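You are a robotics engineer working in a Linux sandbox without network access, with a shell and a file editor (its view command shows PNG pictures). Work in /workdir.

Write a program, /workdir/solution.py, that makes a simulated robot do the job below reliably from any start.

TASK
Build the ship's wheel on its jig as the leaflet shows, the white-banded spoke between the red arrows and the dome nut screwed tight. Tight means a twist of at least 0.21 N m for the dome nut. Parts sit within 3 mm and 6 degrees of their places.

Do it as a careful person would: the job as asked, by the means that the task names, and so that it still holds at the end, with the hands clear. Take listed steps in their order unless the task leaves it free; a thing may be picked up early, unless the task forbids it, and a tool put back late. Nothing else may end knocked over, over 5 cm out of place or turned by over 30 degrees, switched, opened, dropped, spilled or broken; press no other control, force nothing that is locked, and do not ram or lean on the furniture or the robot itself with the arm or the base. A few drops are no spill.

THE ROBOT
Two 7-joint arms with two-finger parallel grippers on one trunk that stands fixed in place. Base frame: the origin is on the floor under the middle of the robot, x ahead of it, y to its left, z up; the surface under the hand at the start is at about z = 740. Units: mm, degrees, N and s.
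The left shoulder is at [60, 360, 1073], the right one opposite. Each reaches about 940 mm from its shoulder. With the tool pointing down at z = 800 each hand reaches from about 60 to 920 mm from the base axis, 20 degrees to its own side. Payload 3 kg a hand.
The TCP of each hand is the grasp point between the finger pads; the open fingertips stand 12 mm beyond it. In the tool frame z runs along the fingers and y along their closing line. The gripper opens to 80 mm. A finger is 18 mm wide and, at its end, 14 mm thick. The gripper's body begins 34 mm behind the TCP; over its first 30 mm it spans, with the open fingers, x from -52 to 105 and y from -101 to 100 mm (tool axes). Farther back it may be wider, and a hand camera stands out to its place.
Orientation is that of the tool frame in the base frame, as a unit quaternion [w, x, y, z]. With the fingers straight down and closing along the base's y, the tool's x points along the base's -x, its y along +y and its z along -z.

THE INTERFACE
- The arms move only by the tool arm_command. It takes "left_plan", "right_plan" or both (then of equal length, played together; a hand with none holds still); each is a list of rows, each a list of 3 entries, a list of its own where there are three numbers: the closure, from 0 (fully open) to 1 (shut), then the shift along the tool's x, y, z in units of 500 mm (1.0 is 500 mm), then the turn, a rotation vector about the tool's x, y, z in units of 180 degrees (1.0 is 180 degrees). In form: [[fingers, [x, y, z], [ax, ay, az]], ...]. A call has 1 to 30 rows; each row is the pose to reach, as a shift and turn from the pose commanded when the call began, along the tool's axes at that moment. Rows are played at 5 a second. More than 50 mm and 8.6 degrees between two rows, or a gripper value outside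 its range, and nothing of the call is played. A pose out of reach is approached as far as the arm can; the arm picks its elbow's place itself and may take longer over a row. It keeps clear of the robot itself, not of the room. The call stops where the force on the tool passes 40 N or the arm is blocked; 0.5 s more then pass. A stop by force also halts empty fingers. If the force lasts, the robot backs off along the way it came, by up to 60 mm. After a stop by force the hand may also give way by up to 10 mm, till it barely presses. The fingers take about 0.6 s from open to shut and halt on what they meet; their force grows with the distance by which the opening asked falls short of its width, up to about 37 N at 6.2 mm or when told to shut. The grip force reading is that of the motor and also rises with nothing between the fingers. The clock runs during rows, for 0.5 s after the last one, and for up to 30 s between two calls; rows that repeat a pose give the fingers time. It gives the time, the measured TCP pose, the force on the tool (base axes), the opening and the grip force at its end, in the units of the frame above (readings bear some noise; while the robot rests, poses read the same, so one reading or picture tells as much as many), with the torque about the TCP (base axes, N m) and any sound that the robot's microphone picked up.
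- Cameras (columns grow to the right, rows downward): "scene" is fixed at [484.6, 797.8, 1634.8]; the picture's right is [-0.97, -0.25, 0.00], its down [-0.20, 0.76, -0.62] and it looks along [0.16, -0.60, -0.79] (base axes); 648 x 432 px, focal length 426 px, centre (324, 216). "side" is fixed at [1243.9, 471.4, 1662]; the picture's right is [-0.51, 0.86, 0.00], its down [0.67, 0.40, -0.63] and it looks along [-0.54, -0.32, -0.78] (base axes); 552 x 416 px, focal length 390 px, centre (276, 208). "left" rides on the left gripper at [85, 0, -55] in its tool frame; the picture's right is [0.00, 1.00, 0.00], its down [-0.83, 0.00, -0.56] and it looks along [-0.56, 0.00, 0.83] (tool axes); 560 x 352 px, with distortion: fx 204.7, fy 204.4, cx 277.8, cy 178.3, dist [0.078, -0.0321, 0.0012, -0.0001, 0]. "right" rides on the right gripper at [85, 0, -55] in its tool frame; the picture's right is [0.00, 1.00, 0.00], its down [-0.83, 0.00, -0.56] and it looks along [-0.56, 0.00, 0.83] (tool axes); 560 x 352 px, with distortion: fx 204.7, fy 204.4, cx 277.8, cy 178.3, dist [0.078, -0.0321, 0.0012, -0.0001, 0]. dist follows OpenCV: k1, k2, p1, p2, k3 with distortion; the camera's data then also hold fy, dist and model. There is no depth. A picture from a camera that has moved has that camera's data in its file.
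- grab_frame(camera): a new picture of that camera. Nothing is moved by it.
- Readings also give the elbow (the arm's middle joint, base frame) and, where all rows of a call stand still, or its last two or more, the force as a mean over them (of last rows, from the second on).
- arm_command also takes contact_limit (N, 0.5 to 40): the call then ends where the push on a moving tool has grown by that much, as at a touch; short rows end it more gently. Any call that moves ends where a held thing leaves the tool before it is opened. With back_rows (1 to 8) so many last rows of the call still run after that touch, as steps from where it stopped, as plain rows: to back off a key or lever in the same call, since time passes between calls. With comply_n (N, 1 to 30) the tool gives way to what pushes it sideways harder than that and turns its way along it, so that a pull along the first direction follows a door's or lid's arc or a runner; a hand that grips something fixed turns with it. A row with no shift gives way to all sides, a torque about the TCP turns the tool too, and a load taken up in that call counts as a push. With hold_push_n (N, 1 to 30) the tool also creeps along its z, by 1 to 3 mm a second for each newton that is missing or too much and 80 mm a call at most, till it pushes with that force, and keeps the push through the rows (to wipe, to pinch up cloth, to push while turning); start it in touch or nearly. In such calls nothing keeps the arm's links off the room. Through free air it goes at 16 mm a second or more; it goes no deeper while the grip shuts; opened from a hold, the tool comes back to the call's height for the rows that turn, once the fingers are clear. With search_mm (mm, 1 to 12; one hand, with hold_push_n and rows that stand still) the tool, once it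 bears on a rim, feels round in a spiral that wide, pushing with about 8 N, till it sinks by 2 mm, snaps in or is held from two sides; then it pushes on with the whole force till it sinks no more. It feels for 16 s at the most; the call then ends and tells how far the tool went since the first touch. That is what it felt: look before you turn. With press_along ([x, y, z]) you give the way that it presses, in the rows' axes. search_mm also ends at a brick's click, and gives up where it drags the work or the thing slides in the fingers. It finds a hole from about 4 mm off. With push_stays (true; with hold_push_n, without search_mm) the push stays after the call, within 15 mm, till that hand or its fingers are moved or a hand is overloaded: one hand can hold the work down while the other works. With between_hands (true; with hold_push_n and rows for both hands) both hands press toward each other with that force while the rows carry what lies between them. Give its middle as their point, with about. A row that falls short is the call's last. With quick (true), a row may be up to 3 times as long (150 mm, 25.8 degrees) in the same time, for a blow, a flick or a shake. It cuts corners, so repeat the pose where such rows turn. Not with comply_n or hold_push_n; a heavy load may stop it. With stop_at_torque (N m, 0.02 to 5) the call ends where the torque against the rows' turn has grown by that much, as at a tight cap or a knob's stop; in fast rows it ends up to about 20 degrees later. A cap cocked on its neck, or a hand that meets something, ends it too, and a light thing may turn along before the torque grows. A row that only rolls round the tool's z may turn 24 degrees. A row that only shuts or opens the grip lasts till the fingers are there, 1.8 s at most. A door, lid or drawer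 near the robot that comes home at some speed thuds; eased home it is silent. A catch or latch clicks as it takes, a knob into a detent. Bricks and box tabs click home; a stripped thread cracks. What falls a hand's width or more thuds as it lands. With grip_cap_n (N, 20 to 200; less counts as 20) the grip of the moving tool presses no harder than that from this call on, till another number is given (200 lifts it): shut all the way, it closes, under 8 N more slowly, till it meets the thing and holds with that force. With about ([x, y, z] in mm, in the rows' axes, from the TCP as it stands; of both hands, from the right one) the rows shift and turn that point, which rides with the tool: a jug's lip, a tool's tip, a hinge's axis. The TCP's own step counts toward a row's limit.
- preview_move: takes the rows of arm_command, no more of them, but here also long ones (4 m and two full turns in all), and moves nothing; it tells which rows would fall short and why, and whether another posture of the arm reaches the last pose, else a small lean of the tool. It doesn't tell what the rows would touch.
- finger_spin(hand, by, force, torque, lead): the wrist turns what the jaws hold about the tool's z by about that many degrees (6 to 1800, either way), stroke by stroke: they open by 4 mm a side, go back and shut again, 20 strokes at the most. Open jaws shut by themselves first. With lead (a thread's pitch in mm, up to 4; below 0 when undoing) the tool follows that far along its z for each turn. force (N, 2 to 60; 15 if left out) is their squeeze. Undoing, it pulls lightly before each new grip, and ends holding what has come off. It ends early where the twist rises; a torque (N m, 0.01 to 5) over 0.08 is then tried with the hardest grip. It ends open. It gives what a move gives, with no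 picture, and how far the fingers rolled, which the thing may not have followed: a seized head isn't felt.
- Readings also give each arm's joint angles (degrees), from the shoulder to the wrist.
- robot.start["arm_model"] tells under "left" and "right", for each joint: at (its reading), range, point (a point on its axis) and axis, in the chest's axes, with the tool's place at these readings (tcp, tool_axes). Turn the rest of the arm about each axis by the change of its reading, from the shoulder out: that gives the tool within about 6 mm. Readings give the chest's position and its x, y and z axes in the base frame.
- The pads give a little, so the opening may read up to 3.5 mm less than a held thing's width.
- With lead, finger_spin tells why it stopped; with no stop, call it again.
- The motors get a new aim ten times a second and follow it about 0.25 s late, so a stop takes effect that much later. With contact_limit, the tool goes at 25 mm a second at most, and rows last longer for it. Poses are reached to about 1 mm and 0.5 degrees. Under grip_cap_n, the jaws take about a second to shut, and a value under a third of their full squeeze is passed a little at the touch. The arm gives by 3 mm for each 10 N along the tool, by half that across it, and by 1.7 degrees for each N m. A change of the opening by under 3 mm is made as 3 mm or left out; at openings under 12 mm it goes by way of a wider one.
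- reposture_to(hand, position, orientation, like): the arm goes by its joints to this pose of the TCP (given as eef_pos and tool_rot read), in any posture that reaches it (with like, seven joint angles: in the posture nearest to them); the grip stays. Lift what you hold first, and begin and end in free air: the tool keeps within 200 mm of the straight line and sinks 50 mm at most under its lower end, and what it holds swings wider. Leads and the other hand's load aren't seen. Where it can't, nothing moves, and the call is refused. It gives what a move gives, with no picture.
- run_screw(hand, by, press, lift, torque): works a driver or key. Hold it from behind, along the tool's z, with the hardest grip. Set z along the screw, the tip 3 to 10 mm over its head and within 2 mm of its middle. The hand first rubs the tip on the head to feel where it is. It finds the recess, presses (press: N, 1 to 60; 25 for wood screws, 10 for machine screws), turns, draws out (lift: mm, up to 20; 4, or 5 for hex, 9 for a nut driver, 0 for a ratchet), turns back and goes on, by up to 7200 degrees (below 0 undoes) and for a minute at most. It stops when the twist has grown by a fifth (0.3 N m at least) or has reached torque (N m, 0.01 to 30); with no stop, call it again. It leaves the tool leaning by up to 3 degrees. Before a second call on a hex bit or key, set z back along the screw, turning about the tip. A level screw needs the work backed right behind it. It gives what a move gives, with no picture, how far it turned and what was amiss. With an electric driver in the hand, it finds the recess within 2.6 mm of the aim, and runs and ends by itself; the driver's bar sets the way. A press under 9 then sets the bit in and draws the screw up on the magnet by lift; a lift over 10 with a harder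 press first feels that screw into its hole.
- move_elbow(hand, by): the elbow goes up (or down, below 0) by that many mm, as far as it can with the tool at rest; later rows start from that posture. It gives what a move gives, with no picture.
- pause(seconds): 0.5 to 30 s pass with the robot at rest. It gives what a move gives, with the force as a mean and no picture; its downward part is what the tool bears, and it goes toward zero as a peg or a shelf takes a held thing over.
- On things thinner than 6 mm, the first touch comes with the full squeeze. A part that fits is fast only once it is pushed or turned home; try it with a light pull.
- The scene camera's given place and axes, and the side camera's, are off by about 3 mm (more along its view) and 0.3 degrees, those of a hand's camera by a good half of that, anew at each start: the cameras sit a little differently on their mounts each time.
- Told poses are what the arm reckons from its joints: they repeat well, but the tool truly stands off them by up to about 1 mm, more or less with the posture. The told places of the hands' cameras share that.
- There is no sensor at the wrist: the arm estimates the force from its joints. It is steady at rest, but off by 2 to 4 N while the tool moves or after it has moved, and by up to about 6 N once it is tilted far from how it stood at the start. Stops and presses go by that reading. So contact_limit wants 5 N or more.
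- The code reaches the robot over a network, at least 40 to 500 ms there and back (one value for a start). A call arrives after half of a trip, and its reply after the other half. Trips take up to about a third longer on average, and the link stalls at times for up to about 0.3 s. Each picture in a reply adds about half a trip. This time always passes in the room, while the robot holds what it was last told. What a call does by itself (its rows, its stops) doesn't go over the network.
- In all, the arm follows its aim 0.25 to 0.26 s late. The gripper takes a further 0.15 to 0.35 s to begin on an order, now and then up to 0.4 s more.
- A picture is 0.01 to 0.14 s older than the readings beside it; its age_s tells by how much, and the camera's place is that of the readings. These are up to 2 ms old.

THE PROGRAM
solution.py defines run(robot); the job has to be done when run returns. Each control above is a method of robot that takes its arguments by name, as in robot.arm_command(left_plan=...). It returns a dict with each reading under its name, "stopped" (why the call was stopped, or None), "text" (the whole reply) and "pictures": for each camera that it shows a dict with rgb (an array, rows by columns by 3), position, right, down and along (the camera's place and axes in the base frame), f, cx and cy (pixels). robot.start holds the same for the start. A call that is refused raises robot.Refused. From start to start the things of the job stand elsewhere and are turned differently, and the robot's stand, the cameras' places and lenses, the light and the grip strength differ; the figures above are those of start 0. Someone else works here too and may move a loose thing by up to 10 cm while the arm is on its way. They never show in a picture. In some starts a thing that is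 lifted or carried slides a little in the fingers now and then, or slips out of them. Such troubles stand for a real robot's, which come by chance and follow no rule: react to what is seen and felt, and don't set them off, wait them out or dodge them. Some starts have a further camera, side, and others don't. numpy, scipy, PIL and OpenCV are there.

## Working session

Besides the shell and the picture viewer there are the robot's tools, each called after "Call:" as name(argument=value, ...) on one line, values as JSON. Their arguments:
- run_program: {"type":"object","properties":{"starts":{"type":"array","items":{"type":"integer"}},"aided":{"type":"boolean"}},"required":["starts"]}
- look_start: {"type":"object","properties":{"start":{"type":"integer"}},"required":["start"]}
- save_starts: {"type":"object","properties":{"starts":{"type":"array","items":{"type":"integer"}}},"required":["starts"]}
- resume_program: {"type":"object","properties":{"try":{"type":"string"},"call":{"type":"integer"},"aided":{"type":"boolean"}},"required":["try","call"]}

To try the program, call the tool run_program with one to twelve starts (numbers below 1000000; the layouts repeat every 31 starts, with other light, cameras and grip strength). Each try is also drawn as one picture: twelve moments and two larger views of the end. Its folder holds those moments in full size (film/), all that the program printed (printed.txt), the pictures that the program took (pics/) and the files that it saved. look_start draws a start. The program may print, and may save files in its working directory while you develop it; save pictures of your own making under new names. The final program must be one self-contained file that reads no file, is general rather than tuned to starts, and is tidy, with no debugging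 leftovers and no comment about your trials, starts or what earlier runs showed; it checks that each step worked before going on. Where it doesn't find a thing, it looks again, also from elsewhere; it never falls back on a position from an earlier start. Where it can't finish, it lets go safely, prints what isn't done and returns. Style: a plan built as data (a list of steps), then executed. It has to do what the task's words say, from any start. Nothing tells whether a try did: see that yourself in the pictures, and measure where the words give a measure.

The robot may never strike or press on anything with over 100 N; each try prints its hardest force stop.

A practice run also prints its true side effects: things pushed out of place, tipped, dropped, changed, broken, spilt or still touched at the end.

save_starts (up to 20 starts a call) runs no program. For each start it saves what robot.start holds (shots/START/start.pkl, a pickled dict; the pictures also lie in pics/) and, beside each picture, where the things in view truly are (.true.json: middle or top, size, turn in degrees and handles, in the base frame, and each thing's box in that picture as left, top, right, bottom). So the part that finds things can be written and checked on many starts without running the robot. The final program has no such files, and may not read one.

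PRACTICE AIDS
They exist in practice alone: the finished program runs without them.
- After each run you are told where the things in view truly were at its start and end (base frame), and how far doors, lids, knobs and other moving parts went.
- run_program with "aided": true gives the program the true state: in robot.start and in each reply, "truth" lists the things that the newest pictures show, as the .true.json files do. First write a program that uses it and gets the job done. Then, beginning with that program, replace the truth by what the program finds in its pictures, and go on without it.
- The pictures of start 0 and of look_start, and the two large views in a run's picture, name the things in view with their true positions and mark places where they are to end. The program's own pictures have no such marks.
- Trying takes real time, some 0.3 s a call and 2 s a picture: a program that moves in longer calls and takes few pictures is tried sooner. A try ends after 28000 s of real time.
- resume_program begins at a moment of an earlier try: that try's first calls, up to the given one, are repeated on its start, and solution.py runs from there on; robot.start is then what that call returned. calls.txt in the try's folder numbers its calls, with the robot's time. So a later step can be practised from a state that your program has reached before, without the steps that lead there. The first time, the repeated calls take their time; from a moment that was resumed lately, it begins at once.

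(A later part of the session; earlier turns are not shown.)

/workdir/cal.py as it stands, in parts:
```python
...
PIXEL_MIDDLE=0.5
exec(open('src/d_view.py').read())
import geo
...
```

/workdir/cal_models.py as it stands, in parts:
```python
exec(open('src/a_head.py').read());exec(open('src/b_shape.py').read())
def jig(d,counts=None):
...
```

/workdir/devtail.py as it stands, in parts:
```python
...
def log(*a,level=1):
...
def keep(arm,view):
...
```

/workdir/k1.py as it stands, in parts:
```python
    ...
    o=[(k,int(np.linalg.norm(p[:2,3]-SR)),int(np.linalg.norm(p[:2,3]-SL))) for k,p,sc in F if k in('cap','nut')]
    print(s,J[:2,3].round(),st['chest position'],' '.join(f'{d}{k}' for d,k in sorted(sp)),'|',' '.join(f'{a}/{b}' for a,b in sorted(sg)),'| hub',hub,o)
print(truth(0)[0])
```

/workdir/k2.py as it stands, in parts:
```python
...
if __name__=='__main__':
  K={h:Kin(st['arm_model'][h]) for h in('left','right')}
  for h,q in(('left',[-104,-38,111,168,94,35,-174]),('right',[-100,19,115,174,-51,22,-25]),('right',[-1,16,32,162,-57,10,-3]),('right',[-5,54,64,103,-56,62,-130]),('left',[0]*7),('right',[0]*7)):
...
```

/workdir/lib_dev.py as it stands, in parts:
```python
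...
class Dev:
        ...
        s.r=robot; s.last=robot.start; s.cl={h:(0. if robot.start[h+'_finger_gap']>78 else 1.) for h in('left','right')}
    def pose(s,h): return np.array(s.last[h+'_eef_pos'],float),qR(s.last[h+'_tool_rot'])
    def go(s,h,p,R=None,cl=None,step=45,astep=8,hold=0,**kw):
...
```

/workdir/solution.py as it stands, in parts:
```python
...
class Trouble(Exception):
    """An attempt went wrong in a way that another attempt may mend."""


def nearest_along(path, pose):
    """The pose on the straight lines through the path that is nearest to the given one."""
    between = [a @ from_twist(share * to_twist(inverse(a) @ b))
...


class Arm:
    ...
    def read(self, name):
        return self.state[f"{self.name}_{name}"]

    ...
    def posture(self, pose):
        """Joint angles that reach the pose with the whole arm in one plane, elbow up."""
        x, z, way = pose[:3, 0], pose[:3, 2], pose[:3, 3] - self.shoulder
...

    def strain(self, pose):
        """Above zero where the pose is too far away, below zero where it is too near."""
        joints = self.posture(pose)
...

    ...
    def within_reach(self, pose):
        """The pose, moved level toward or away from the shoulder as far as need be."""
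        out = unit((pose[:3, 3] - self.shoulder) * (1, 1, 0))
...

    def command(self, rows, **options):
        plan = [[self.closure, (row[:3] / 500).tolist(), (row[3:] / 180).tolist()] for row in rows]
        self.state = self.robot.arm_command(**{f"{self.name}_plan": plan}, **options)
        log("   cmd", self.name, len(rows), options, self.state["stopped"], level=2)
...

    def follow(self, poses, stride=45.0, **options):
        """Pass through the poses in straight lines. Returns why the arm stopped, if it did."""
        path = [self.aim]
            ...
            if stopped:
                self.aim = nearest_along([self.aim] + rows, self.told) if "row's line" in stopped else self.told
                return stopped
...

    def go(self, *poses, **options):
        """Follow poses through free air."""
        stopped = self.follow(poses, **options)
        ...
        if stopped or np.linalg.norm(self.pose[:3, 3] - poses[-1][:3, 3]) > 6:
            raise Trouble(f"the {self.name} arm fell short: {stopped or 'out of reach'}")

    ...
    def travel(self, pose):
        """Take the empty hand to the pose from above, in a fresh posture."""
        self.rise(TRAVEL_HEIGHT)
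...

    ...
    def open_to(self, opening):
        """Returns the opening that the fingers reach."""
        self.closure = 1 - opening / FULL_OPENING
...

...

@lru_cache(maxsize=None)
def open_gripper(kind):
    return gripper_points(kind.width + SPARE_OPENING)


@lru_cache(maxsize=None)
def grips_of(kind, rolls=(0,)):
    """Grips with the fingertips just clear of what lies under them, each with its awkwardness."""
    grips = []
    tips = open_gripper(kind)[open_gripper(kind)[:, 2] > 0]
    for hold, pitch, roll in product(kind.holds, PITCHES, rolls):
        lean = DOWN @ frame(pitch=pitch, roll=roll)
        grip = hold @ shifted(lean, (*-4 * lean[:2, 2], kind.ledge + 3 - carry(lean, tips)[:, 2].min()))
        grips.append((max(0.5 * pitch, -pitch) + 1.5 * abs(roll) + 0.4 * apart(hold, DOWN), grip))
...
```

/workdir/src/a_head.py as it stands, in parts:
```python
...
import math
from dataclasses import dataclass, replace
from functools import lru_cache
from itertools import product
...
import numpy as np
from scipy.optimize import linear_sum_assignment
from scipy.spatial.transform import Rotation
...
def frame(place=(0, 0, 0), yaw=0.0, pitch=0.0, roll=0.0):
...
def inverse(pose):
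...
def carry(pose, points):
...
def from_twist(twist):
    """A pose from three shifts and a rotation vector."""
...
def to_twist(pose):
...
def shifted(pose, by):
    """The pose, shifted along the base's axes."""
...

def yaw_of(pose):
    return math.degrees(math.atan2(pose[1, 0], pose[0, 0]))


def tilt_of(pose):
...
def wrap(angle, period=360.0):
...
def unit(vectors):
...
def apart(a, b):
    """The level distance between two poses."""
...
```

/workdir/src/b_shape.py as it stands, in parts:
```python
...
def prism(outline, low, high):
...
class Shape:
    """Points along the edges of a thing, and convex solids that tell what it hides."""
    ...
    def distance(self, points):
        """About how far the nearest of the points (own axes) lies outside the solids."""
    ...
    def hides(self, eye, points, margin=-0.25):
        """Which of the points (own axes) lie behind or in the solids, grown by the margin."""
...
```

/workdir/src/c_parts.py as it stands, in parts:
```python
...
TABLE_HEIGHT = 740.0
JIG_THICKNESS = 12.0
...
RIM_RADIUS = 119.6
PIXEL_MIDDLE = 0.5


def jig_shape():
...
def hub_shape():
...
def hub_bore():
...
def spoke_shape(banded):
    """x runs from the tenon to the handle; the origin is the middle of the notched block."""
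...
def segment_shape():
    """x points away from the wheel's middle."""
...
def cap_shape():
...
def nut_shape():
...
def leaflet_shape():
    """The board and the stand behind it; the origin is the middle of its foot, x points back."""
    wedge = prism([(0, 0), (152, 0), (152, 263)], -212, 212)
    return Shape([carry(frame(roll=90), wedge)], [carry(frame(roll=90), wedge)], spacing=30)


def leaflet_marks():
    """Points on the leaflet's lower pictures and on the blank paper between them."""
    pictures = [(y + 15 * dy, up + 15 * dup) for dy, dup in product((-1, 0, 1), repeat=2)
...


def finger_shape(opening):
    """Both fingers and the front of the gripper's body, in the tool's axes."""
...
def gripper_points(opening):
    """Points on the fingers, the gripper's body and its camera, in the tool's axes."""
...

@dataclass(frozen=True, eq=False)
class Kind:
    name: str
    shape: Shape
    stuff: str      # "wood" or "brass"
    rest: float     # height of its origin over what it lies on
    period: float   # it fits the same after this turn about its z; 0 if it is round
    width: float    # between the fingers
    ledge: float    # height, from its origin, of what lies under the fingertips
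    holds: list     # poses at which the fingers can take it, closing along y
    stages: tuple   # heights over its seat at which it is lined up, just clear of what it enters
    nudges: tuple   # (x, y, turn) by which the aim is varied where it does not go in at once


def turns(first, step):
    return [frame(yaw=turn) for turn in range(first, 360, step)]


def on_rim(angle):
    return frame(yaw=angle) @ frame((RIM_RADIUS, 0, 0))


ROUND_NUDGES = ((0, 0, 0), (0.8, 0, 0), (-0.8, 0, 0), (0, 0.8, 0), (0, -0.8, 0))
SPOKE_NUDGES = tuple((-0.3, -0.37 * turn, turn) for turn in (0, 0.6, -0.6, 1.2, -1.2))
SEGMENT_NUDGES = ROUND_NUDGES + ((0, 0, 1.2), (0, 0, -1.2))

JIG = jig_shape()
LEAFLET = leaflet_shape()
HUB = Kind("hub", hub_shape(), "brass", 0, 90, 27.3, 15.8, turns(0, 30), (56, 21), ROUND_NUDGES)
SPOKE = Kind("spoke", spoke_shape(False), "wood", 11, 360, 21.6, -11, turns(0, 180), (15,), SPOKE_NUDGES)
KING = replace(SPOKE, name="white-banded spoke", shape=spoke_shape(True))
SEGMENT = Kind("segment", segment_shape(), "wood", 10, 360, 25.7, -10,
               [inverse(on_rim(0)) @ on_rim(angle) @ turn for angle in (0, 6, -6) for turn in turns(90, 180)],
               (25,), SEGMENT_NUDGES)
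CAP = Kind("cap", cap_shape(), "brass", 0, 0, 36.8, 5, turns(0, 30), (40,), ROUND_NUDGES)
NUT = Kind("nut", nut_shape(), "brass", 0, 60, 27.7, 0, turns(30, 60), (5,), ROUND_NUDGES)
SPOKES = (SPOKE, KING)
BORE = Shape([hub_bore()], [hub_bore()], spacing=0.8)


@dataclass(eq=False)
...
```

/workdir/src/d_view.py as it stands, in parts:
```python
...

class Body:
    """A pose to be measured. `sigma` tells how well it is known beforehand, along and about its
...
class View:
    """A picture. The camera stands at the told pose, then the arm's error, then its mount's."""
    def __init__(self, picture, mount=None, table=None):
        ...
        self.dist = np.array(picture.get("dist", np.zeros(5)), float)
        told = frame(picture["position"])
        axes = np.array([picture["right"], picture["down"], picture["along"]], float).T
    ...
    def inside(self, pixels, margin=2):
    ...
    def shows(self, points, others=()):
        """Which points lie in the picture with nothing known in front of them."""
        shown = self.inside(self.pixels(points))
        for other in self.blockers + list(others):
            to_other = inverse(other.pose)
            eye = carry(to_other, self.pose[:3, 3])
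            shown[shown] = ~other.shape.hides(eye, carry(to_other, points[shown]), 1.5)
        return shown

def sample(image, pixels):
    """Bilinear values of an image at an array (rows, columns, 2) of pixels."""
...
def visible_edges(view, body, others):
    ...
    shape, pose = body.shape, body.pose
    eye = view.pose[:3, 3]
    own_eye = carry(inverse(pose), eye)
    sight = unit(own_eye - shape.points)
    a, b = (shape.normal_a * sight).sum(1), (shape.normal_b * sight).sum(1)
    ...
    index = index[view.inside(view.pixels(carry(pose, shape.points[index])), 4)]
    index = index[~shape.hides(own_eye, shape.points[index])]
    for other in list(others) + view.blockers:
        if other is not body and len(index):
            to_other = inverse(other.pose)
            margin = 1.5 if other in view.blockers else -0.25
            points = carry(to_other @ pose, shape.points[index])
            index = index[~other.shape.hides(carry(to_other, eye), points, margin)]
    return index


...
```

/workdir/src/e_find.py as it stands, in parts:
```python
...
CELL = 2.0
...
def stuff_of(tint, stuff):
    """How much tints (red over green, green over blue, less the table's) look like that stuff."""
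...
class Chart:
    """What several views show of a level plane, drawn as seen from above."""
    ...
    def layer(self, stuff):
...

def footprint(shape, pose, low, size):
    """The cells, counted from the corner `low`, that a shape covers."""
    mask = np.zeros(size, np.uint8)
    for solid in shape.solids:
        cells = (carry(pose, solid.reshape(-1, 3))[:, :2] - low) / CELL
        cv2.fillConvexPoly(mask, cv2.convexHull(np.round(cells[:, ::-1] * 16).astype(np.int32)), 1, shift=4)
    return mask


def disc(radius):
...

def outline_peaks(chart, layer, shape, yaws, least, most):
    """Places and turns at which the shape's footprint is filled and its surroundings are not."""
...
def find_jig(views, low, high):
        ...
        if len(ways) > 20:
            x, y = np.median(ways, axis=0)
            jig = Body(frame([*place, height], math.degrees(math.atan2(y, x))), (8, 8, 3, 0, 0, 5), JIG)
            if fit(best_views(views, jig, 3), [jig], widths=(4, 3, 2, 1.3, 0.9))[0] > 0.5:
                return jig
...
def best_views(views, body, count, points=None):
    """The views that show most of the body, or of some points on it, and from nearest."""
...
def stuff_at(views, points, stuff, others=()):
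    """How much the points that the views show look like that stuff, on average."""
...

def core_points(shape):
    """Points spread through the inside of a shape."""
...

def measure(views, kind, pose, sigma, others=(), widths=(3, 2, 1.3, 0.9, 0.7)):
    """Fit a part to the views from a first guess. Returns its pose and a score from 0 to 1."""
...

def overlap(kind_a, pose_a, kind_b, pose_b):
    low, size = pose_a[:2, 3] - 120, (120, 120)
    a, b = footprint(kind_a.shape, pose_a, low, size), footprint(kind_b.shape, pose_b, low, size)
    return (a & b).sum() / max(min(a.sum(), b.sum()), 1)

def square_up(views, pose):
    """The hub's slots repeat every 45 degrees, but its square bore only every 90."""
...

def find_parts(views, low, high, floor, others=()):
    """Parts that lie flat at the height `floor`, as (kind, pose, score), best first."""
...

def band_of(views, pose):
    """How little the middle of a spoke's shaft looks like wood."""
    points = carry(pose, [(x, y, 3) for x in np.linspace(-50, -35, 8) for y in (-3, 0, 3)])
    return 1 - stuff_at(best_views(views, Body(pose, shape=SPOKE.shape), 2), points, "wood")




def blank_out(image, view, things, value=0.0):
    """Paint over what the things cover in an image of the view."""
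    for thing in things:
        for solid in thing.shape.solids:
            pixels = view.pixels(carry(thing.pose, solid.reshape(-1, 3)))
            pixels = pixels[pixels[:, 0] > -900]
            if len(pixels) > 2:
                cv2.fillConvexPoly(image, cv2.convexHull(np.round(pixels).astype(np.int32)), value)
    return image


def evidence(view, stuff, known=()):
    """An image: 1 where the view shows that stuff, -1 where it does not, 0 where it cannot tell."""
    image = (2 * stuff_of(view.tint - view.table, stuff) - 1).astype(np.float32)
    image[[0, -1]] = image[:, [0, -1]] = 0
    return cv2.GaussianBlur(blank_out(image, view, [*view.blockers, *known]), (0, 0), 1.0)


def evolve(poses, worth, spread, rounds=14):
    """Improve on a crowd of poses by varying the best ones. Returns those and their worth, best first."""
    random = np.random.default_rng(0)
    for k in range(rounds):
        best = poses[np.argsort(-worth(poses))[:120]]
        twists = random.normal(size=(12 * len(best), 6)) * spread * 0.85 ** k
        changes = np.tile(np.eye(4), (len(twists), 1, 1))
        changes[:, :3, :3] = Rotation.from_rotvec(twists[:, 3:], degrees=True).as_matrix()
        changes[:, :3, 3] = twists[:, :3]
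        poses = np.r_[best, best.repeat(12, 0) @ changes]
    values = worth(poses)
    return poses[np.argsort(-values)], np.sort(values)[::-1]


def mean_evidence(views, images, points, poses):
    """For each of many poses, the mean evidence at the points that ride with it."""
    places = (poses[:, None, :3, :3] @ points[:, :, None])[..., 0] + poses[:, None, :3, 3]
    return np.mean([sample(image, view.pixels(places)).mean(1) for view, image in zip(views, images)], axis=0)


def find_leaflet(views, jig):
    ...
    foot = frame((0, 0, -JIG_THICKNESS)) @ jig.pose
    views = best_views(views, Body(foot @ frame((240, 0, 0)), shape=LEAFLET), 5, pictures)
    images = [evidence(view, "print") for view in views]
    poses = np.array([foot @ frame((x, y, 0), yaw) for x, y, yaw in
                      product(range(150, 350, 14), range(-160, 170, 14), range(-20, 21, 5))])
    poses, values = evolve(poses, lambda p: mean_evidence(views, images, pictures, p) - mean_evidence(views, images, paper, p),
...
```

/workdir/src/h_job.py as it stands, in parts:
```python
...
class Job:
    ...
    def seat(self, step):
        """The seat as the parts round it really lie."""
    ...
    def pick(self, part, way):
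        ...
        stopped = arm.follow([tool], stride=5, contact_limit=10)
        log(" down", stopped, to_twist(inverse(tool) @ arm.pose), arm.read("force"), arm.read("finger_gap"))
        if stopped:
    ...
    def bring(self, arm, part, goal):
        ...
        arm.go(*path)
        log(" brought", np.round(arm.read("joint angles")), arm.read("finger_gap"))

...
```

```bash
cd /workdir && cp -r src src_old && python3 - <<'E'
import re
p='src/c_parts.py';s=open(p).read()
s=s.replace('''    wedge = prism([(0, 0), (152, 0), (152, 263)], -212, 212)
    return Shape([carry(frame(roll=90), wedge)], [carry(frame(roll=90), wedge)], spacing=30)
''','''    outlines = [[(x, 0), (x + 19, 0), (x + 19, (x + 19) / LEAFLET_LEAN), (x, x / LEAFLET_LEAN + 1)]
                for x in range(0, 152, 19)]
    slices = [carry(frame(roll=90), prism(outline, -212, 212)) for outline in outlines]
    return Shape(slices, slices, spacing=100)
''')
s=s.replace("PIXEL_MIDDLE = 0.5\n","LEAFLET_LEAN = math.tan(math.radians(30))\nPIXEL_MIDDLE = 0.5\n")
i=s.index('@dataclass(frozen=True, eq=False)\nclass Kind')
s=s[:i]+'''@dataclass(frozen=True, eq=False)
class Hold:
    """A place at which a part can be taken, however it lies."""
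    pose: np.ndarray   # the fingers close along its y
    width: float
    depths: tuple      # by which the fingertips may pass it
    cost: float = 0.0
    pitches: tuple = tuple(range(0, 360, 15))


@dataclass(frozen=True, eq=False)
class Kind:
    name: str
    shape: Shape
    stuff: str      # "wood" or "brass"
    rest: float     # height of its origin over what it lies on
    period: float   # it fits the same after this turn about its z; 0 if it is round
    width: float    # between the fingers, when it is taken to its seat
    ledge: float    # height, from its origin, of what then lies under the fingertips
    aims: list      # poses at which the fingers then take it, closing along y
    stages: tuple   # heights over its seat at which it is lined up, just clear of what it enters
    nudges: tuple   # (x, y, turn) by which the aim is varied where it does not go in at once
    holds: list
    lies: list      # (pitch, roll) with which it may come to lie after a fall
    twins: list     # changes of its pose that its colour alone does not tell


def turns(first, step, last=360):
    return [frame(yaw=turn) for turn in range(first, last, step)]


def on_rim(angle):
    return frame(yaw=angle) @ frame((RIM_RADIUS, 0, 0))


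def along_rim(angle):
    return inverse(on_rim(0)) @ on_rim(angle)


def spoke_kind(name, banded):
    holds = [Hold(frame(roll=roll), 21.5, (8, 4, 0, -3)) for roll in (0, 90)]
    holds += [Hold(frame((-88, 0, 0), roll=roll), 11.3, (7, 3), 16) for roll in (0, 90)]
    holds += [Hold(frame((x, 0, 0), roll=roll), width, (8, 5.5, 3), cost) for roll in range(0, 180, 10)
              for x, width, cost in ((-41, 19.6 if banded else 15.8, 5), (59, 19.6, 12))]
    holds += [Hold(frame(yaw=90), 29.8, (-9,), 10, tuple(a for a in range(0, 360, 5) if 30 <= a % 90 <= 60))]
    twins = [end @ frame(roll=roll) for end in (np.eye(4), frame((-29, 0, 0), 180)) for roll in range(0, 180, 30)]
    nudges = tuple((-0.3, -0.37 * turn, turn) for turn in (0, 0, 0.6, -0.6, 1.2, -1.2))
    return Kind(name, spoke_shape(banded), "wood", 11, 360, 21.6, -11, turns(0, 180), (15,), nudges,
                holds, [(0, 0)], twins)


def segment_kind():
    aims = [along_rim(angle) @ turn for angle in (0, 6, -6) for turn in turns(90, 180)]
    holds = [Hold(along_rim(angle) @ frame(yaw=90, roll=roll), 25.7 + abs(roll) / 5, (7, 3, -1), abs(angle) / 2 + abs(roll))
             for angle in (0, 6, -6, 12, -12) for roll in (0, 8, -8, 15, -15)]
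    holds += [Hold(along_rim(angle) @ frame(roll=90), 19.4, (8, 3, -2), abs(angle) / 2) for angle in (0, 10, -10)]
    twins = [end @ frame(pitch=pitch) for end in (np.eye(4), frame((-3, 0, 0), 180)) for pitch in (0, 25, -25)]
    return Kind("segment", segment_shape(), "wood", 10, 360, 25.7, -10, aims, (25,),
                NUDGES[:6] + ((0, 0, 1.2), (0, 0, -1.2)), holds, [(0, 0), (90, 0), (-90, 0)], twins)


def round_holds(height, width, depths, cost=0.0, first=0, step=30):
    return [Hold(frame((0, 0, height)) @ turn, width, depths, cost) for turn in turns(first, step, 180)]


NUDGES = ((0, 0, 0), (0, 0, 0), (-0.7, 0, 0), (0.7, 0, 0), (0, 0.7, 0), (0, -0.7, 0),
          (-0.8, 0.8, 0), (0.8, -0.8, 0), (-0.8, -0.8, 0), (0.8, 0.8, 0))

JIG = jig_shape()
LEAFLET = leaflet_shape()
BORE = Shape([hub_bore()], [hub_bore()], spacing=0.8)
SPOKE, KING = SPOKES = spoke_kind("spoke", False), spoke_kind("white-banded spoke", True)
SEGMENT = segment_kind()
HUB = Kind("hub", hub_shape(), "brass", 0, 90, 27.3, 15.8, turns(0, 30), (56, 21), NUDGES,
           round_holds(27, 27.3, (7, 3, -1)), [(0, 0), (30, 0), (180, 0)], turns(0, 15, 45))
CAP = Kind("cap", cap_shape(), "brass", 0, 0, 36.8, 5, turns(0, 30), (40,), NUDGES,
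           round_holds(14, 36.8, (6, 2, -2)), [(0, 0), (30, 0), (180, 0)], [np.eye(4)])
NUT = Kind("dome nut", nut_shape(), "brass", 0, 60, 27.7, 0, turns(30, 60), (16,), NUDGES[:6],
           round_holds(7, 27.7, (8, 4, 0, -3), 0, 30, 60) + round_holds(7, 32, (8, 4), 8, 0, 60)
           + round_holds(17, 24.4, (6, 2, -1), 12) + [Hold(frame((0, 0, 13.3), roll=90), 26.7, (8, 4), 12)],
           [(0, 0), (45, 0), (90, 0), (125, 0)], turns(0, 20, 60))


@dataclass(eq=False)
class Part:
    kind: Kind
    pose: np.ndarray

    @property
    def shape(self):
        return self.kind.shape
'''
open(p,'w').write(s)

p='src/a_head.py';s=open(p).read()
s=s.replace("from dataclasses import dataclass, replace\n","from collections import Counter\nfrom dataclasses import dataclass\n")
s+='''

def heading(way):
    return math.degrees(math.atan2(way[1], way[0]))


def levelled(pose, share=1.0):
    """The pose with that share of its tilt taken away."""
    axis = unit(np.cross(pose[:3, 2], (0, 0, 1)))
    return frame(pose[:3, 3]) @ from_twist((0, 0, 0, *axis * tilt_of(pose) * share)) @ shifted(pose, -pose[:3, 3])
'''
s=s.replace('''def yaw_of(pose):
    return math.degrees(math.atan2(pose[1, 0], pose[0, 0]))
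''','''def heading(way):
    return math.degrees(math.atan2(way[1], way[0]))


def yaw_of(pose):
    return heading(pose[:2, 0])
''',1)
k=s.rindex('def heading(way):');s=s[:k]+s[s.index('def levelled'):]
open(p,'w').write(s)

p='src/d_view.py';s=open(p).read()
s=s.replace('''            shown[shown] = ~other.shape.hides(eye, carry(to_other, points[shown]), 1.5)
''','''            margin = 1.5 if other in self.blockers else -0.25
            shown[shown] = ~other.shape.hides(eye, carry(to_other, points[shown]), margin)
''')
s=s.replace('''    index = index[~shape.hides(own_eye, shape.points[index])]
    for other in list(others) + view.blockers:
        if other is not body and len(index):
            to_other = inverse(other.pose)
            margin = 1.5 if other in view.blockers else -0.25
            points = carry(to_other @ pose, shape.points[index])
            index = index[~other.shape.hides(carry(to_other, eye), points, margin)]
    return index
''','''    index = index[~shape.hides(own_eye, shape.points[index])]
    return index[view.shows(carry(pose, shape.points[index]), [other for other in others if other is not body])]
''')
s=s.replace('''    eye = view.pose[:3, 3]
    own_eye = carry(inverse(pose), eye)
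''','''    own_eye = carry(inverse(pose), view.pose[:3, 3])
''')
s=s.replace('''        shown = self.inside(self.pixels(points))
        for other in self.blockers + list(others):
            to_other = inverse(other.pose)
            eye = carry(to_other, self.pose[:3, 3])
''','''        shown, camera = self.inside(self.pixels(points)), self.pose[:3, 3]
        for other in self.blockers + list(others):
            to_other = inverse(other.pose)
            eye = carry(to_other, camera)
''')
open(p,'w').write(s)

p='src/e_find.py';s=open(p).read()
s=s.replace('''def footprint(shape, pose, low, size):
    """The cells, counted from the corner `low`, that a shape covers."""
    mask = np.zeros(size, np.uint8)
    for solid in shape.solids:
        cells = (carry(pose, solid.reshape(-1, 3))[:, :2] - low) / CELL
        cv2.fillConvexPoly(mask, cv2.convexHull(np.round(cells[:, ::-1] * 16).astype(np.int32)), 1, shift=4)
    return mask
''','''def paint(image, pixels, value):
    """Fill the hull of the pixels (column, row)."""
    cv2.fillConvexPoly(image, cv2.convexHull(np.round(pixels * 16).astype(np.int32)), float(value), shift=4)


def corners_of(shape, pose):
    return [carry(pose, solid.reshape(-1, 3)) for solid in shape.solids]


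def footprint(shape, pose, low, size):
    """The cells, counted from the corner `low`, that a shape covers."""
    mask = np.zeros(size, np.uint8)
    for corners in corners_of(shape, pose):
        paint(mask, (corners[:, :2] - low)[:, ::-1] / CELL, 1)
    return mask
''')
s=s.replace('''def outline_peaks(''','''class Relief:
    """The height of the table and of the things on it, each spread by a margin."""

    LOW, SIZE = np.array((0.0, -900.0)), (650, 900)

    def __init__(self, things, margin):
        heights = np.full(self.SIZE, TABLE_HEIGHT, np.float32)
        solids = [corners for thing in things for corners in corners_of(thing.shape, thing.pose)]
        for corners in sorted(solids, key=lambda corners: corners[:, 2].max()):
            paint(heights, (corners[:, :2] - self.LOW)[:, ::-1] / CELL, corners[:, 2].max())
        self.heights = cv2.dilate(heights, disc(margin))

    def under(self, points):
        cells = np.clip(np.round((points[..., :2] - self.LOW) / CELL).astype(int), 0, np.subtract(self.SIZE, 1))
        return self.heights[cells[..., 0], cells[..., 1]]


def outline_peaks(''',1)
s=s.replace('''            x, y = np.median(ways, axis=0)
            jig = Body(frame([*place, height], math.degrees(math.atan2(y, x))), (8, 8, 3, 0, 0, 5), JIG)
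''','''            jig = Body(frame([*place, height], heading(np.median(ways, axis=0))), (8, 8, 3, 0, 0, 5), JIG)
''')
i=s.index('def core_points');j=s.index('def measure(')
s=s[:i]+'''@lru_cache(maxsize=None)
def core_points(shape, count=60):
    """Points spread evenly just under the surface of a shape."""
    pool = np.concatenate([corners.mean(0) + share * (corners - corners.mean(0))
                           for corners in corners_of(shape, np.eye(4)) for share in (0.75, 0.4)])
    chosen, distances = [], np.full(len(pool), np.inf)
    for _ in range(count):
        chosen.append(pool[np.argmax(distances)])
        distances = np.minimum(distances, np.linalg.norm(pool - chosen[-1], axis=1))
    return np.array(chosen)


'''+s[j:]
i=s.index('def find_parts');j=s.index('def evolve')
s=s[:i]+'''def band_of(views, pose):
    """How little the middle of a spoke's shaft looks like wood."""
    points = carry(pose, [(x, y, 3) for x in np.linspace(-50, -35, 8) for y in (-3, 0, 3)])
    return 1 - stuff_at(best_views(views, Body(pose, shape=SPOKE.shape), 2), points, "wood")


def find_parts(views, low, high):
    """Parts that lie flat on the table, best first."""
    chart = Chart(views, low, high, TABLE_HEIGHT + 11)
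    layers = {stuff: chart.layer(stuff) for stuff in ("wood", "brass")}
    searches = [(SPOKE, range(0, 360, 4), 14, [np.eye(4), frame((-29, 0, 0), 180)]),
                (HUB, [0], 3, HUB.twins), (CAP, [0], 3, CAP.twins),
                (SEGMENT, range(0, 360, 10), 26, [np.eye(4), frame((-3, 0, 0), 180)]), (NUT, [0], 6, NUT.twins)]
    found = []
    for kind, yaws, most, twins in searches:
        for place, yaw in outline_peaks(chart, layers[kind.stuff], kind.shape, yaws, 0.22, most):
            guess = Part(kind, frame([*place, TABLE_HEIGHT + kind.rest], yaw))
            if any(score > 0.6 and other.shape.radius > 1.2 * kind.shape.radius and overlap(guess, other) > 0.4
                   for score, other in found):
                continue
            near = best_views(views, guess, 2)
            pose, score = best_of(measure(near, kind, guess.pose @ twin, (5, 5, 1, 0, 0, 8), (), ROUGH) for twin in twins)
            if score > 0.58:
                found.append((score, Part(kind, square_up(near, pose) if kind is HUB else pose)))
    parts = []
    for score, part in sorted(found, key=lambda pair: -pair[0] * pair[1].shape.radius ** 0.3):
        if all(overlap(part, other) < 0.3 for other in parts):
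            parts.append(part)
    bands = [band_of(views, part.pose) if part.kind is SPOKE else 0 for part in parts]
    if max(bands, default=0) > 0.5:
        parts[int(np.argmax(bands))].kind = KING
    return parts


def covered(view, things):
    """Which pixels of the view the things cover."""
    mask = np.zeros(view.rgb.shape[:2], np.uint8)
    for thing in things:
        for corners in corners_of(thing.shape, thing.pose):
            pixels = view.pixels(corners)
            if (pixels[:, 0] > -900).sum() > 2:
                paint(mask, pixels[pixels[:, 0] > -900], 1)
    return cv2.dilate(mask, np.ones((3, 3), np.uint8)) > 0


def evidence(view, stuff, things=()):
    """An image: 1 where the view shows that stuff, -1 where it does not, and 0 where the things
    that are known already leave it open."""
    image = (2 * stuff_of(view.tint - view.table, stuff) - 1).astype(np.float32)
    things = [thing for thing in things if thing.shape is not JIG]
    image[covered(view, things) & (image < 0)] = 0
    alike = [thing for thing in things if thing.shape is LEAFLET or thing.kind.stuff == stuff]
    image[covered(view, alike + view.blockers)] = 0
    image = cv2.GaussianBlur(image, (0, 0), 1.0)
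    image[[0, -1]] = image[:, [0, -1]] = 0
    return image


'''+s[j:]
s=s.replace('''def overlap(kind_a, pose_a, kind_b, pose_b):
    low, size = pose_a[:2, 3] - 120, (120, 120)
    a, b = footprint(kind_a.shape, pose_a, low, size), footprint(kind_b.shape, pose_b, low, size)
''','''def best_of(measurements):
    return max(measurements, key=lambda measurement: measurement[1])


def overlap(first, second):
    a, b = (footprint(part.shape, part.pose, first.pose[:2, 3] - 120, (120, 120)) for part in (first, second))
''')
s=s.replace("def measure(views, kind, pose, sigma, others=(), widths=(3, 2, 1.3, 0.9, 0.7)):","def measure(views, kind, pose, sigma, others=(), widths=FULL):")
s=s.replace("widths=(4, 3, 2, 1.3, 0.9))[0] > 0.5","widths=FULL)[0] > 0.5")
s=s.replace('''    places = (poses[:, None, :3, :3] @ points[:, :, None])[..., 0] + poses[:, None, :3, 3]
    return np.mean([sample(image, view.pixels(places)).mean(1) for view, image in zip(views, images)], axis=0)
''','''    values = []
    for some in np.array_split(poses, len(poses) // 5000 + 1):
        places = points @ some[:, :3, :3].transpose(0, 2, 1) + some[:, None, :3, 3]
        values.append(sum(sample(image, view.pixels(places)).mean(1) for view, image in zip(views, images)))
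    return np.concatenate(values) / len(views)
''')
s=s.replace('''    views = best_views(views, Body(foot @ frame((240, 0, 0)), shape=LEAFLET), 5, pictures)
''','''    views = best_views(views, Body(foot @ frame((240, 0, 0)), shape=LEAFLET), 5, pictures)
    if not views:
        return None
''')
s+='''

def halo_points(shape, lie):
    """Points in a level ring round a shape that lies so."""
    low = np.full(2, -140.0)
    outline = cv2.findContours(cv2.dilate(footprint(shape, lie, low, (140, 140)), disc(12)),
                               cv2.RETR_EXTERNAL, cv2.CHAIN_APPROX_NONE)[0][0][:, 0, ::-1]
    places = low + CELL * outline[::len(outline) // 20]
    return np.c_[places, np.zeros(len(places))]


def find_fallen(views, kind, place, things):
    """A part that lies anyhow near a place, even on other things. Returns its pose and a score."""
    images = [evidence(view, kind.stuff, things) for view in views]
    surplus = [np.maximum(image, 0) for image in images]
    spots = place + np.array(list(product(range(-120, 121, 10), repeat=2)))
    floors = np.minimum(Relief(things, 8).under(spots), TABLE_HEIGHT + 40)
    guesses = []
    for pitch, roll in kind.lies:
        lie = frame(pitch=pitch, roll=roll) @ frame(-kind.shape.middle)
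        core, halo = carry(lie, core_points(kind.shape)), halo_points(kind.shape, lie)
        headings = np.array(turns(0, 12) if kind.stuff == "wood" else turns(0, 45 if pitch % 180 else 360))
        poses = np.tile(headings, (len(spots), 1, 1))
        poses[:, :3, 3] = np.c_[spots, floors - core[:, 2].min()].repeat(len(headings), 0)
        poses, values = evolve(poses, lambda p: mean_evidence(views, images, core, p) - mean_evidence(views, surplus, halo, p),
                               np.array((4, 4, 4, 6, 5, 5)))
        log("   lie", pitch, to_twist(poses[0]), values[0])
        guesses += [poses[0] @ lie @ twin for twin in kind.twins if values[0] > 0.05]
    rough = [measure(views, kind, guess, (4, 4, 4, 12, 12, 12), things, ROUGH) for guess in guesses]
    rough = sorted(rough, key=lambda measurement: -measurement[1])[:3]
    log("   rough", [(to_twist(pose).round().tolist(), round(score, 2)) for pose, score in rough])
    return best_of([(None, 0)] + [measure(views, kind, pose, (3, 3, 3, 8, 8, 8), things) for pose, _ in rough])
'''
s=s.replace("\n\n\n\n\n","\n\n\n")
open(p,'w').write(s)
p='src/d_view.py';s=open(p).read()
s=s.replace("widths=(3, 2, 1.3, 0.9, 0.7)):","widths=FULL):")
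s=s.replace('''class Body:''','''# A fit narrows its search for edges by these steps, in pixels
ROUGH, FULL, FINE = (4, 2.5, 1.5, 0.9), (4, 3, 2, 1.3, 0.9, 0.7), (1.3, 0.9, 0.7)


class Body:''',1)
open(p,'w').write(s)
E
cat > src/f_arm.py <<'E'
# ---------------------------------------------------------------------------------------------
# The arms

DOWN = frame(pitch=180)
FULL_OPENING = 80.0
CAMERA_PLACE = (85, 0, -54.5)
UPPER_ARM, FOREARM, WRIST_BEHIND, WRIST_ASIDE = 326.6, 392.8, 207.0, 88.0
STRAIGHT_ELBOW, UPPER_ARM_SET = 26.8, 14.6
TRAVEL_HEIGHT = TABLE_HEIGHT + 140
SWEEP = 140.0   # the room that the gripper's body needs round it as it swings


class Trouble(Exception):
    """An attempt went wrong in a way that another attempt may mend."""


def nearest_along(path, pose):
    """The pose on the straight lines through the path that is nearest to the given one."""
    between = [a @ from_twist(share * to_twist(inverse(a) @ b))
               for a, b in zip(path, path[1:]) for share in np.linspace(0, 1, 11)]
    return min(between, key=lambda other: np.linalg.norm(to_twist(inverse(other) @ pose)))


class Arm:
    def __init__(self, robot, name):
        self.robot, self.name, self.state = robot, name, robot.start
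        self.side = 1 if name == "left" else -1
        self.shoulder = np.add(robot.start["chest position"], robot.start["arm_model"][name]["point"][0])
        self.home = frame((400, self.side * 425, TABLE_HEIGHT + 340)) @ DOWN
        self.closure = 0.0
        self.mount = Body(np.eye(4))
        self.table = None        # the table's tint in this hand's camera
        self.leaflet = None
        self.error = np.eye(4)   # from where the arm reckons its tool to be to where it was seen
        self.aim = self.told     # the pose last commanded, from which rows are counted
        self.part = None         # the part in the fingers
        self.held = None         # its pose in the tool's axes
        self.failures = []       # poses that the arm did not get to

    def read(self, name):
        return self.state[f"{self.name}_{name}"]

    @property
    def told(self):
        pose = frame(self.read("eef_pos"))
        pose[:3, :3] = Rotation.from_quat(np.roll(self.read("tool_rot"), -1)).as_matrix()
        return pose

    @property
    def pose(self):
        return self.error @ self.told

    def bearing(self, place):
        return heading(place[:2] - self.shoulder[:2])

    def posture(self, pose):
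        """Joint angles that reach the pose with the whole arm in one plane, elbow up."""
        x, z, way = pose[:3, 0], pose[:3, 2], pose[:3, 3] - self.shoulder
        out = unit(way - (way @ z) * z)
        ahead, up = way @ out - WRIST_ASIDE, WRIST_BEHIND - way @ z
        span = min(max(math.hypot(ahead, up), 100), UPPER_ARM + FOREARM)
        bend = math.acos(min((span ** 2 - UPPER_ARM ** 2 - FOREARM ** 2) / (2 * UPPER_ARM * FOREARM), 1))
        rise = math.atan2(up, ahead) + math.atan2(FOREARM * math.sin(bend), UPPER_ARM + FOREARM * math.cos(bend))
        upper, elbow = 90 - UPPER_ARM_SET - math.degrees(rise), STRAIGHT_ELBOW + math.degrees(bend)
        roll = self.side * math.degrees(math.atan2(out @ pose[:3, 1], -out @ x))
        return np.array([-self.side * heading(way), upper - math.degrees(math.asin(out[2])),
                         0, elbow, 0, 180 - upper - elbow, wrap(roll + 45) - 45])

    def strain(self, pose):
        """Above zero where the pose is too far away, below zero where it is too near."""
        joints = self.posture(pose)
        return max(39 - joints[3], 0) - max(joints[3] - 168, 7 - joints[5], 0)

    def within_reach(self, pose):
        """The pose, moved level toward or away from the shoulder as far as need be."""
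        out = unit((pose[:3, 3] - self.shoulder) * (1, 1, 0))
        for _ in range(80):
            strain = self.strain(pose)
            if not strain:
                break
            pose = shifted(pose, -4 * np.sign(strain) * out)
        return pose

    def in_free_air(self, pose):
        """The pose, lifted to the travel height and drawn back from the leaflet as far as need be."""
        pose = shifted(pose, (0, 0, max(TRAVEL_HEIGHT - pose[2, 3], 0)))
        if self.leaflet:
            ahead, _, up = carry(inverse(self.leaflet.pose) @ pose, (0, 0, -40))
            pose = shifted(pose, -max(ahead + SWEEP - up * LEAFLET_LEAN, 0) * self.leaflet.pose[:3, 0])
        return self.within_reach(pose)

    def command(self, rows, **options):
        plan = [[self.closure, (row[:3] / 500).tolist(), (row[3:] / 180).tolist()] for row in rows]
        self.state = self.robot.arm_command(**{f"{self.name}_plan": plan}, **options)
        log("   cmd", self.name, len(rows), options, self.state["stopped"], level=2)
        return self.state["stopped"]

    def follow(self, poses, stride=45.0, **options):
        """Pass through the poses in straight lines. Returns why the arm stopped, if it did."""
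        path = [self.aim]
        for pose in poses:
            start, twist = path[-1], to_twist(inverse(self.error @ path[-1]) @ pose)
            count = math.ceil(max(np.linalg.norm(twist[:3]) / stride, np.linalg.norm(twist[3:]) / 8, 0.1))
            path += [start @ from_twist(twist * (k + 1) / count) for k in range(count)]
        path.append(path[-1])
        for first in range(1, len(path), 30):
            rows = path[first:first + 30]
            stopped = self.command([to_twist(inverse(self.aim) @ pose) for pose in rows], **options)
            if not stopped:
                self.aim = rows[-1]
            else:
                self.aim = nearest_along([self.aim] + rows, self.told) if "row's line" in stopped else self.told
            if self.part and ("left the tool" in (stopped or "") or self.read("finger_gap") < 6):
                raise Trouble(f"the {self.part.kind.name} slipped out of the fingers")
            if stopped:
                return stopped
        return None

    def go(self, *poses, **options):
        """Follow poses through free air."""
        stopped = self.follow(poses, **options)
        lag = to_twist(inverse(self.aim) @ self.told)
        if np.linalg.norm(lag[:3]) > 2.2 or np.linalg.norm(lag[3:]) > 1:
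            log("   lag", lag)
            self.aim = self.told
            stopped = stopped or self.follow(poses[-1:], **options)
        if stopped or np.linalg.norm(self.pose[:3, 3] - poses[-1][:3, 3]) > 6:
            self.fail(poses[-1], stopped or "out of reach")

    def fail(self, pose, why):
        self.failures.append(pose)
        raise Trouble(f"the {self.name} arm fell short: {why}")

    def withdraw(self):
        """Straight up, then back into free air."""
        up = self.within_reach(shifted(self.pose, (0, 0, max(TRAVEL_HEIGHT - self.pose[2, 3], 0))))
        if np.linalg.norm((self.in_free_air(up) - self.pose)[:3, 3]) > 10:
            self.go(up, self.in_free_air(up))

    def travel(self, pose):
        """Take the empty hand to the pose from above, in a fresh posture."""
        self.withdraw()
        above = self.in_free_air(pose)
        turn = np.roll(Rotation.from_matrix(above[:3, :3]).as_quat(), 1)
        self.error = np.eye(4)
        try:
            self.state = self.robot.reposture_to(hand=self.name, position=above[:3, 3].tolist(),
                                                 orientation=turn.tolist(), like=self.posture(above).tolist())
        except self.robot.Refused as refusal:
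            self.fail(pose, refusal)
        log("   swing", self.name, to_twist(inverse(above) @ self.pose), self.posture(above).round(), np.round(self.read("joint angles")), self.state["stopped"], level=2)
        self.aim = self.told if self.state["stopped"] else above
        if self.state["stopped"]:
            self.fail(pose, self.state["stopped"])
        if np.linalg.norm(above - pose) > 1:
            self.go(pose)

    def open_to(self, opening):
        """Returns the opening that the fingers reach."""
        self.closure = 1 - min(opening / FULL_OPENING, 1)
        self.command([np.zeros(6)] * 3)
        return self.read("finger_gap")

    def spin(self, **options):
        """Turn what is between the fingers, stroke by stroke. Returns why that stopped, if it did."""
        self.state = self.robot.finger_spin(hand=self.name, **options)
        log(" spin", [l for l in self.state["text"].split("\n") if not l.startswith(("left_", "right_", "chest"))], self.pose[:3, 3], self.read("finger_gap"))
        self.aim = self.told
        return self.state["stopped"]

    def look(self):
        self.error = np.eye(4)
        picture = self.robot.grab_frame(camera=self.name)["pictures"][self.name]
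        view = View({**picture, "position": carry(self.pose, CAMERA_PLACE)}, self.mount, self.table)
        view.blockers = [Body(self.pose, shape=finger_shape(self.read("finger_gap")))]
        keep(self, view)
        return view
E
cat > src/g_ways.py <<'E'
# ---------------------------------------------------------------------------------------------
# Choosing grips and ways

SPARE_OPENING = 7.0
PITCHES = (0, 8, 14, 20, 26, 31, 36, 41, -8, -14, -20)


@dataclass(frozen=True, eq=False)
class Grip:
    pose: np.ndarray   # of the tool, in the part's axes
    width: float
    cost: float = 0.0


@dataclass
class Way:
    """An arm takes a part with a grip and puts it at `goal`: its seat, or a place on the table."""
    cost: float
    arm: Arm = None
    grip: Grip = None
    goal: np.ndarray = None
    final: bool = False


@lru_cache(maxsize=None)
def open_gripper(width):
    return gripper_points(width + SPARE_OPENING)


@lru_cache(maxsize=None)
def seating_grips(kind):
    """Grips with the fingertips just clear of what lies under them, the handiest first."""
    tips = open_gripper(kind.width)[open_gripper(kind.width)[:, 2] > 0]
    grips = []
    for aim, pitch in product(kind.aims, (0,) if kind is NUT else PITCHES):
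        lean = DOWN @ frame(pitch=pitch)
        pose = aim @ shifted(lean, (*-4 * lean[:2, 2], kind.ledge + 3 - carry(lean, tips)[:, 2].min()))
        blind = kind in SPOKES and pose[0, 0] > 0   # the camera sees the tenon only from its own side
        grips.append(Grip(pose, kind.width, max(0.5 * pitch, -pitch) + 0.4 * apart(aim, DOWN) + 6 * blind))
    return sorted(grips, key=lambda grip: grip.cost)


@lru_cache(maxsize=None)
def moving_grips(kind):
    """Grips from all sides, for only moving a part."""
    return [Grip(hold.pose @ frame(pitch=pitch) @ frame((0, 0, depth - 12), turn), hold.width,
                 hold.cost + max(hold.depths) - depth)
            for hold in kind.holds for pitch, turn, depth in product(hold.pitches, (0, 180), hold.depths)]


def clearance(points, things):
    return min([thing.shape.distance(carry(inverse(thing.pose), points)) for thing in things] + [20.0])


def lean_of(tool):
    return 180 - tilt_of(tool)


def effort(arm, tool, lift=45.0):
    """How awkward it is to come down to the tool's pose; infinite where the arm cannot."""
    from_other_hand = np.linalg.norm(tool[:2, 3] - arm.home[:2, 3] * (1, -1))
    elbow, wrist, roll = arm.posture(tool)[[3, 5, 6]]
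    if from_other_hand < 250 or abs(roll + 45) > 176 or arm.strain(tool) or arm.strain(shifted(tool, (0, 0, lift))):
        return math.inf
    failures = sum(apart(tool, pose) < 30 and np.trace(tool[:3, :3].T @ pose[:3, :3]) > 2.85 for pose in arm.failures)
    return (0.6 * max(64 - elbow, elbow - 156, 0) + 0.3 * max(16 - wrist, 0) + 0.2 * max(340 - from_other_hand, 0)
            + 0.01 * abs(roll + 45) + 0.6 * max(abs(roll + 45) - 150, 0) + 30 * failures)


def crowding(pose, grip, things):
    """How near the open gripper comes to the things when a part is at the pose; infinite where
    it would land on one."""
    points = carry(pose @ grip.pose, open_gripper(grip.width))
    gap = points[:, 2].min() - TABLE_HEIGHT + 1
    gap = min(gap, clearance(points, things)) if gap > 1 else -1
    return 6 * max(3 - gap, 0) if gap > -0.5 else math.inf


def alike(kind, pose):
    """The poses in which a part sits just as it does in this one."""
    return [pose @ turn for turn in turns(0, int(kind.period) or 30)]


def direct_way(arms, part, seat, things):
    """The easiest way to take a part straight to its seat."""
    kind, best, goals = part.kind, Way(math.inf), alike(part.kind, seat)
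    for grip, arm in product(seating_grips(kind), arms):
        if grip.cost >= best.cost or tilt_of(part.pose) > 25:
            break
        tool = part.pose @ grip.pose
        cost = grip.cost + effort(arm, tool)
        if cost >= best.cost:
            continue
        roll = arm.posture(tool)[6]
        costs = [effort(arm, goal @ grip.pose, kind.stages[0] + 10) + 0.02 * abs(arm.posture(goal @ grip.pose)[6] - roll)
                 for goal in goals]
        cost, goal = cost + min(costs), goals[int(np.argmin(costs))]
        if cost < best.cost:
            cost += crowding(part.pose, grip, things) + crowding(goal, grip, things)
        if cost < best.cost:
            best = Way(cost, arm, grip, goal, final=True)
    return best


def laid_down(part, grip):
    """How a part is let go over the table's origin with this grip: as level and as low as the
    gripper allows, and level enough to fall flat by itself. Returns the cost and that pose."""
    corners = np.concatenate(corners_of(part.shape, np.eye(4)))
    choices = [(math.inf, None)]
    for tilt in range(0, 37, 6):
        pose = levelled(shifted(part.pose, -part.pose[:3, 3]), 1 - min(tilt / (tilt_of(part.pose) + 1e-6), 1))
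        bottom = carry(pose, corners)[:, 2].min()
        fall = max(bottom + 1.5 - carry(pose @ grip.pose, open_gripper(grip.width))[:, 2].min(), 0)
        if fall < 7 and lean_of(pose @ grip.pose) < 55:
            choices.append((0.02 * tilt ** 2 + 2 * fall + 0.2 * lean_of(pose @ grip.pose),
                            shifted(pose, (0, 0, TABLE_HEIGHT + fall - bottom))))
    return min(choices, key=lambda choice: choice[0])


def ways_to_take(arm, part, things):
    """The best few ways for an arm to take a part and lay it flat; the place is still open."""
    tools = [(grip, part.pose @ grip.pose) for grip in moving_grips(part.kind)]
    ways = [Way(grip.cost + 0.3 * lean_of(tool) + effort(arm, tool), arm, grip) for grip, tool in tools if lean_of(tool) < 55]
    best = []
    for way in sorted(ways, key=lambda way: way.cost):
        if way.cost == math.inf or len(best) == 3 and way.cost > best[-1].cost:
            break
        way.cost += crowding(part.pose, way.grip, [part, *things])
        if way.cost < math.inf:
            cost, way.goal = laid_down(part, way.grip)
            way.cost += cost
        if way.cost < math.inf:
            best = sorted(best + [way], key=lambda other: other.cost)[:3]
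    return best


def way_aside(take, part, things, area, placer=None, seat=None):
    """The easiest way on from a take to a free place on the table, if need be one from which the
    arm `placer` can take the part to its seat."""
    best, tried, relief = Way(math.inf), 0, Relief(things, 16)
    spots = np.array([spot for spot in product(range(200, 1000, 20), range(-700, 700, 20))
                      if cv2.pointPolygonTest(area, spot, True) > 20], float)
    spans = np.array([np.linalg.norm(spots - arm.shoulder[:2], axis=1) for arm in (take.arm, placer or take.arm)])
    detours = np.maximum(np.abs(spans - 560) - 150, 0).sum(0) + 0.1 * np.linalg.norm(spots - part.pose[:2, 3], axis=1)
    for index, turn in product(np.argsort(detours), turns(0, 30)):
        pose = shifted(turn @ take.goal, (*spots[index], 0))
        if relief.under(carry(pose, core_points(part.shape))).max() > TABLE_HEIGHT:
            continue
        cost = take.cost + effort(take.arm, pose @ take.grip.pose) + 0.02 * abs(wrap(yaw_of(turn)))
        if cost < best.cost:
            tried += 1
            cost += crowding(pose, take.grip, things)
        if cost < best.cost and placer:
            flat = frame((*pose[:2, 3], TABLE_HEIGHT + part.kind.rest), yaw_of(levelled(pose)))
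            cost += direct_way([placer], Part(part.kind, flat), seat, things).cost
        if cost < best.cost:
            best = Way(cost, take.arm, take.grip, pose)
        if tried > (30 if best.arm else 150):
            break
    return best


def carrying_path(arm, goal, things, area):
    """Tool poses that take the held part to the goal: low, and as little over other things as may be."""
    start, to_tool = arm.pose @ arm.held, inverse(arm.held)
    first, last = arm.pose, goal @ to_tool
    wrist = arm.read("joint angles")[6]
    wrist += wrap(arm.posture(first)[6] - wrist)
    swing = arm.bearing(goal[:3, 3]) - arm.bearing(start[:3, 3])
    roll = arm.side * (arm.posture(last)[6] - wrist)
    roll += wrap(yaw_of(last) - yaw_of(first) - swing - roll)
    tip = to_twist(inverse(start) @ frame(yaw=-roll - swing) @ goal) * (0, 0, 0, 1, 1, 1)
    way = (goal - start)[:3, 3] * (1, 1, 0)
    part_points = carry(arm.held, arm.part.shape.points[::5])
    points = np.r_[part_points, open_gripper(arm.part.kind.width)[::2]]
    relief, best = Relief(things, 6), (math.inf, None)
    for bow in (0, 45, -45, 90, -90, 140, -140):
        count = math.ceil(max(math.hypot(np.linalg.norm(way), 2.2 * bow) / 24, abs(roll + swing) / 6, np.linalg.norm(tip) / 4, 1))
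        tools, heights, cost = [], [], 0.0
        for share in np.linspace(0, 1, count + 1):
            place = start[:3, 3] + share * way + bow * math.sin(math.pi * share) * np.cross(unit(way), (0, 0, 1))
            yaw = share * roll + arm.bearing(place) - arm.bearing(start[:3, 3])
            pose = frame(place, yaw) @ shifted(start, -start[:3, 3]) @ from_twist(share * tip)
            tools.append(arm.within_reach(shifted(pose @ to_tool, (0, 0, TRAVEL_HEIGHT - 70 - place[2]))))
            places = carry(tools[-1], points)
            floors = relief.under(places)
            heights.append(tools[-1][2, 3] + (np.maximum(floors + 12, TABLE_HEIGHT + 31) - places[:, 2]).max())
            cost += 1 + 5 * (floors[:len(part_points)] > TABLE_HEIGHT + JIG_THICKNESS + 1).mean()
            cost += 0.3 * max(25 - cv2.pointPolygonTest(area, tuple(place[:2]), True), 0)
        heights = maximum_filter1d(heights, 3)
        heights = np.minimum(np.maximum.accumulate(heights), np.maximum.accumulate(heights[::-1])[::-1])
        cost += (heights - TABLE_HEIGHT - 45).sum() / 15
        if cost < best[0]:
            best = cost, [arm.within_reach(shifted(tool, (0, 0, height - tool[2, 3]))) for tool, height in zip(tools, heights)]
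    path = best[1]
    up = arm.within_reach(shifted(first, (0, 0, max(path[0][2, 3] - first[2, 3], 0))))
    return [up] + path[1:] + [last]
E
sed -i 's/^from scipy.optimize import linear_sum_assignment/from scipy.ndimage import maximum_filter1d\nfrom scipy.optimize import linear_sum_assignment/' src/a_head.py
python3 - <<'E'
import numpy as np
from scipy.spatial.transform import Rotation as R
for k in range(3):
    M=R.random().as_matrix();x,y,z=M.T;w=np.random.randn(3);out=w-(w@z)*z;out/=np.linalg.norm(out)
    print(np.cross(out,x)@z, out@y)
E
```

```text
0.4997947326191048 -0.49979473261910484
-0.6548489837300997 0.6548489837300997
-0.9090853120139911 0.909085312013991
```

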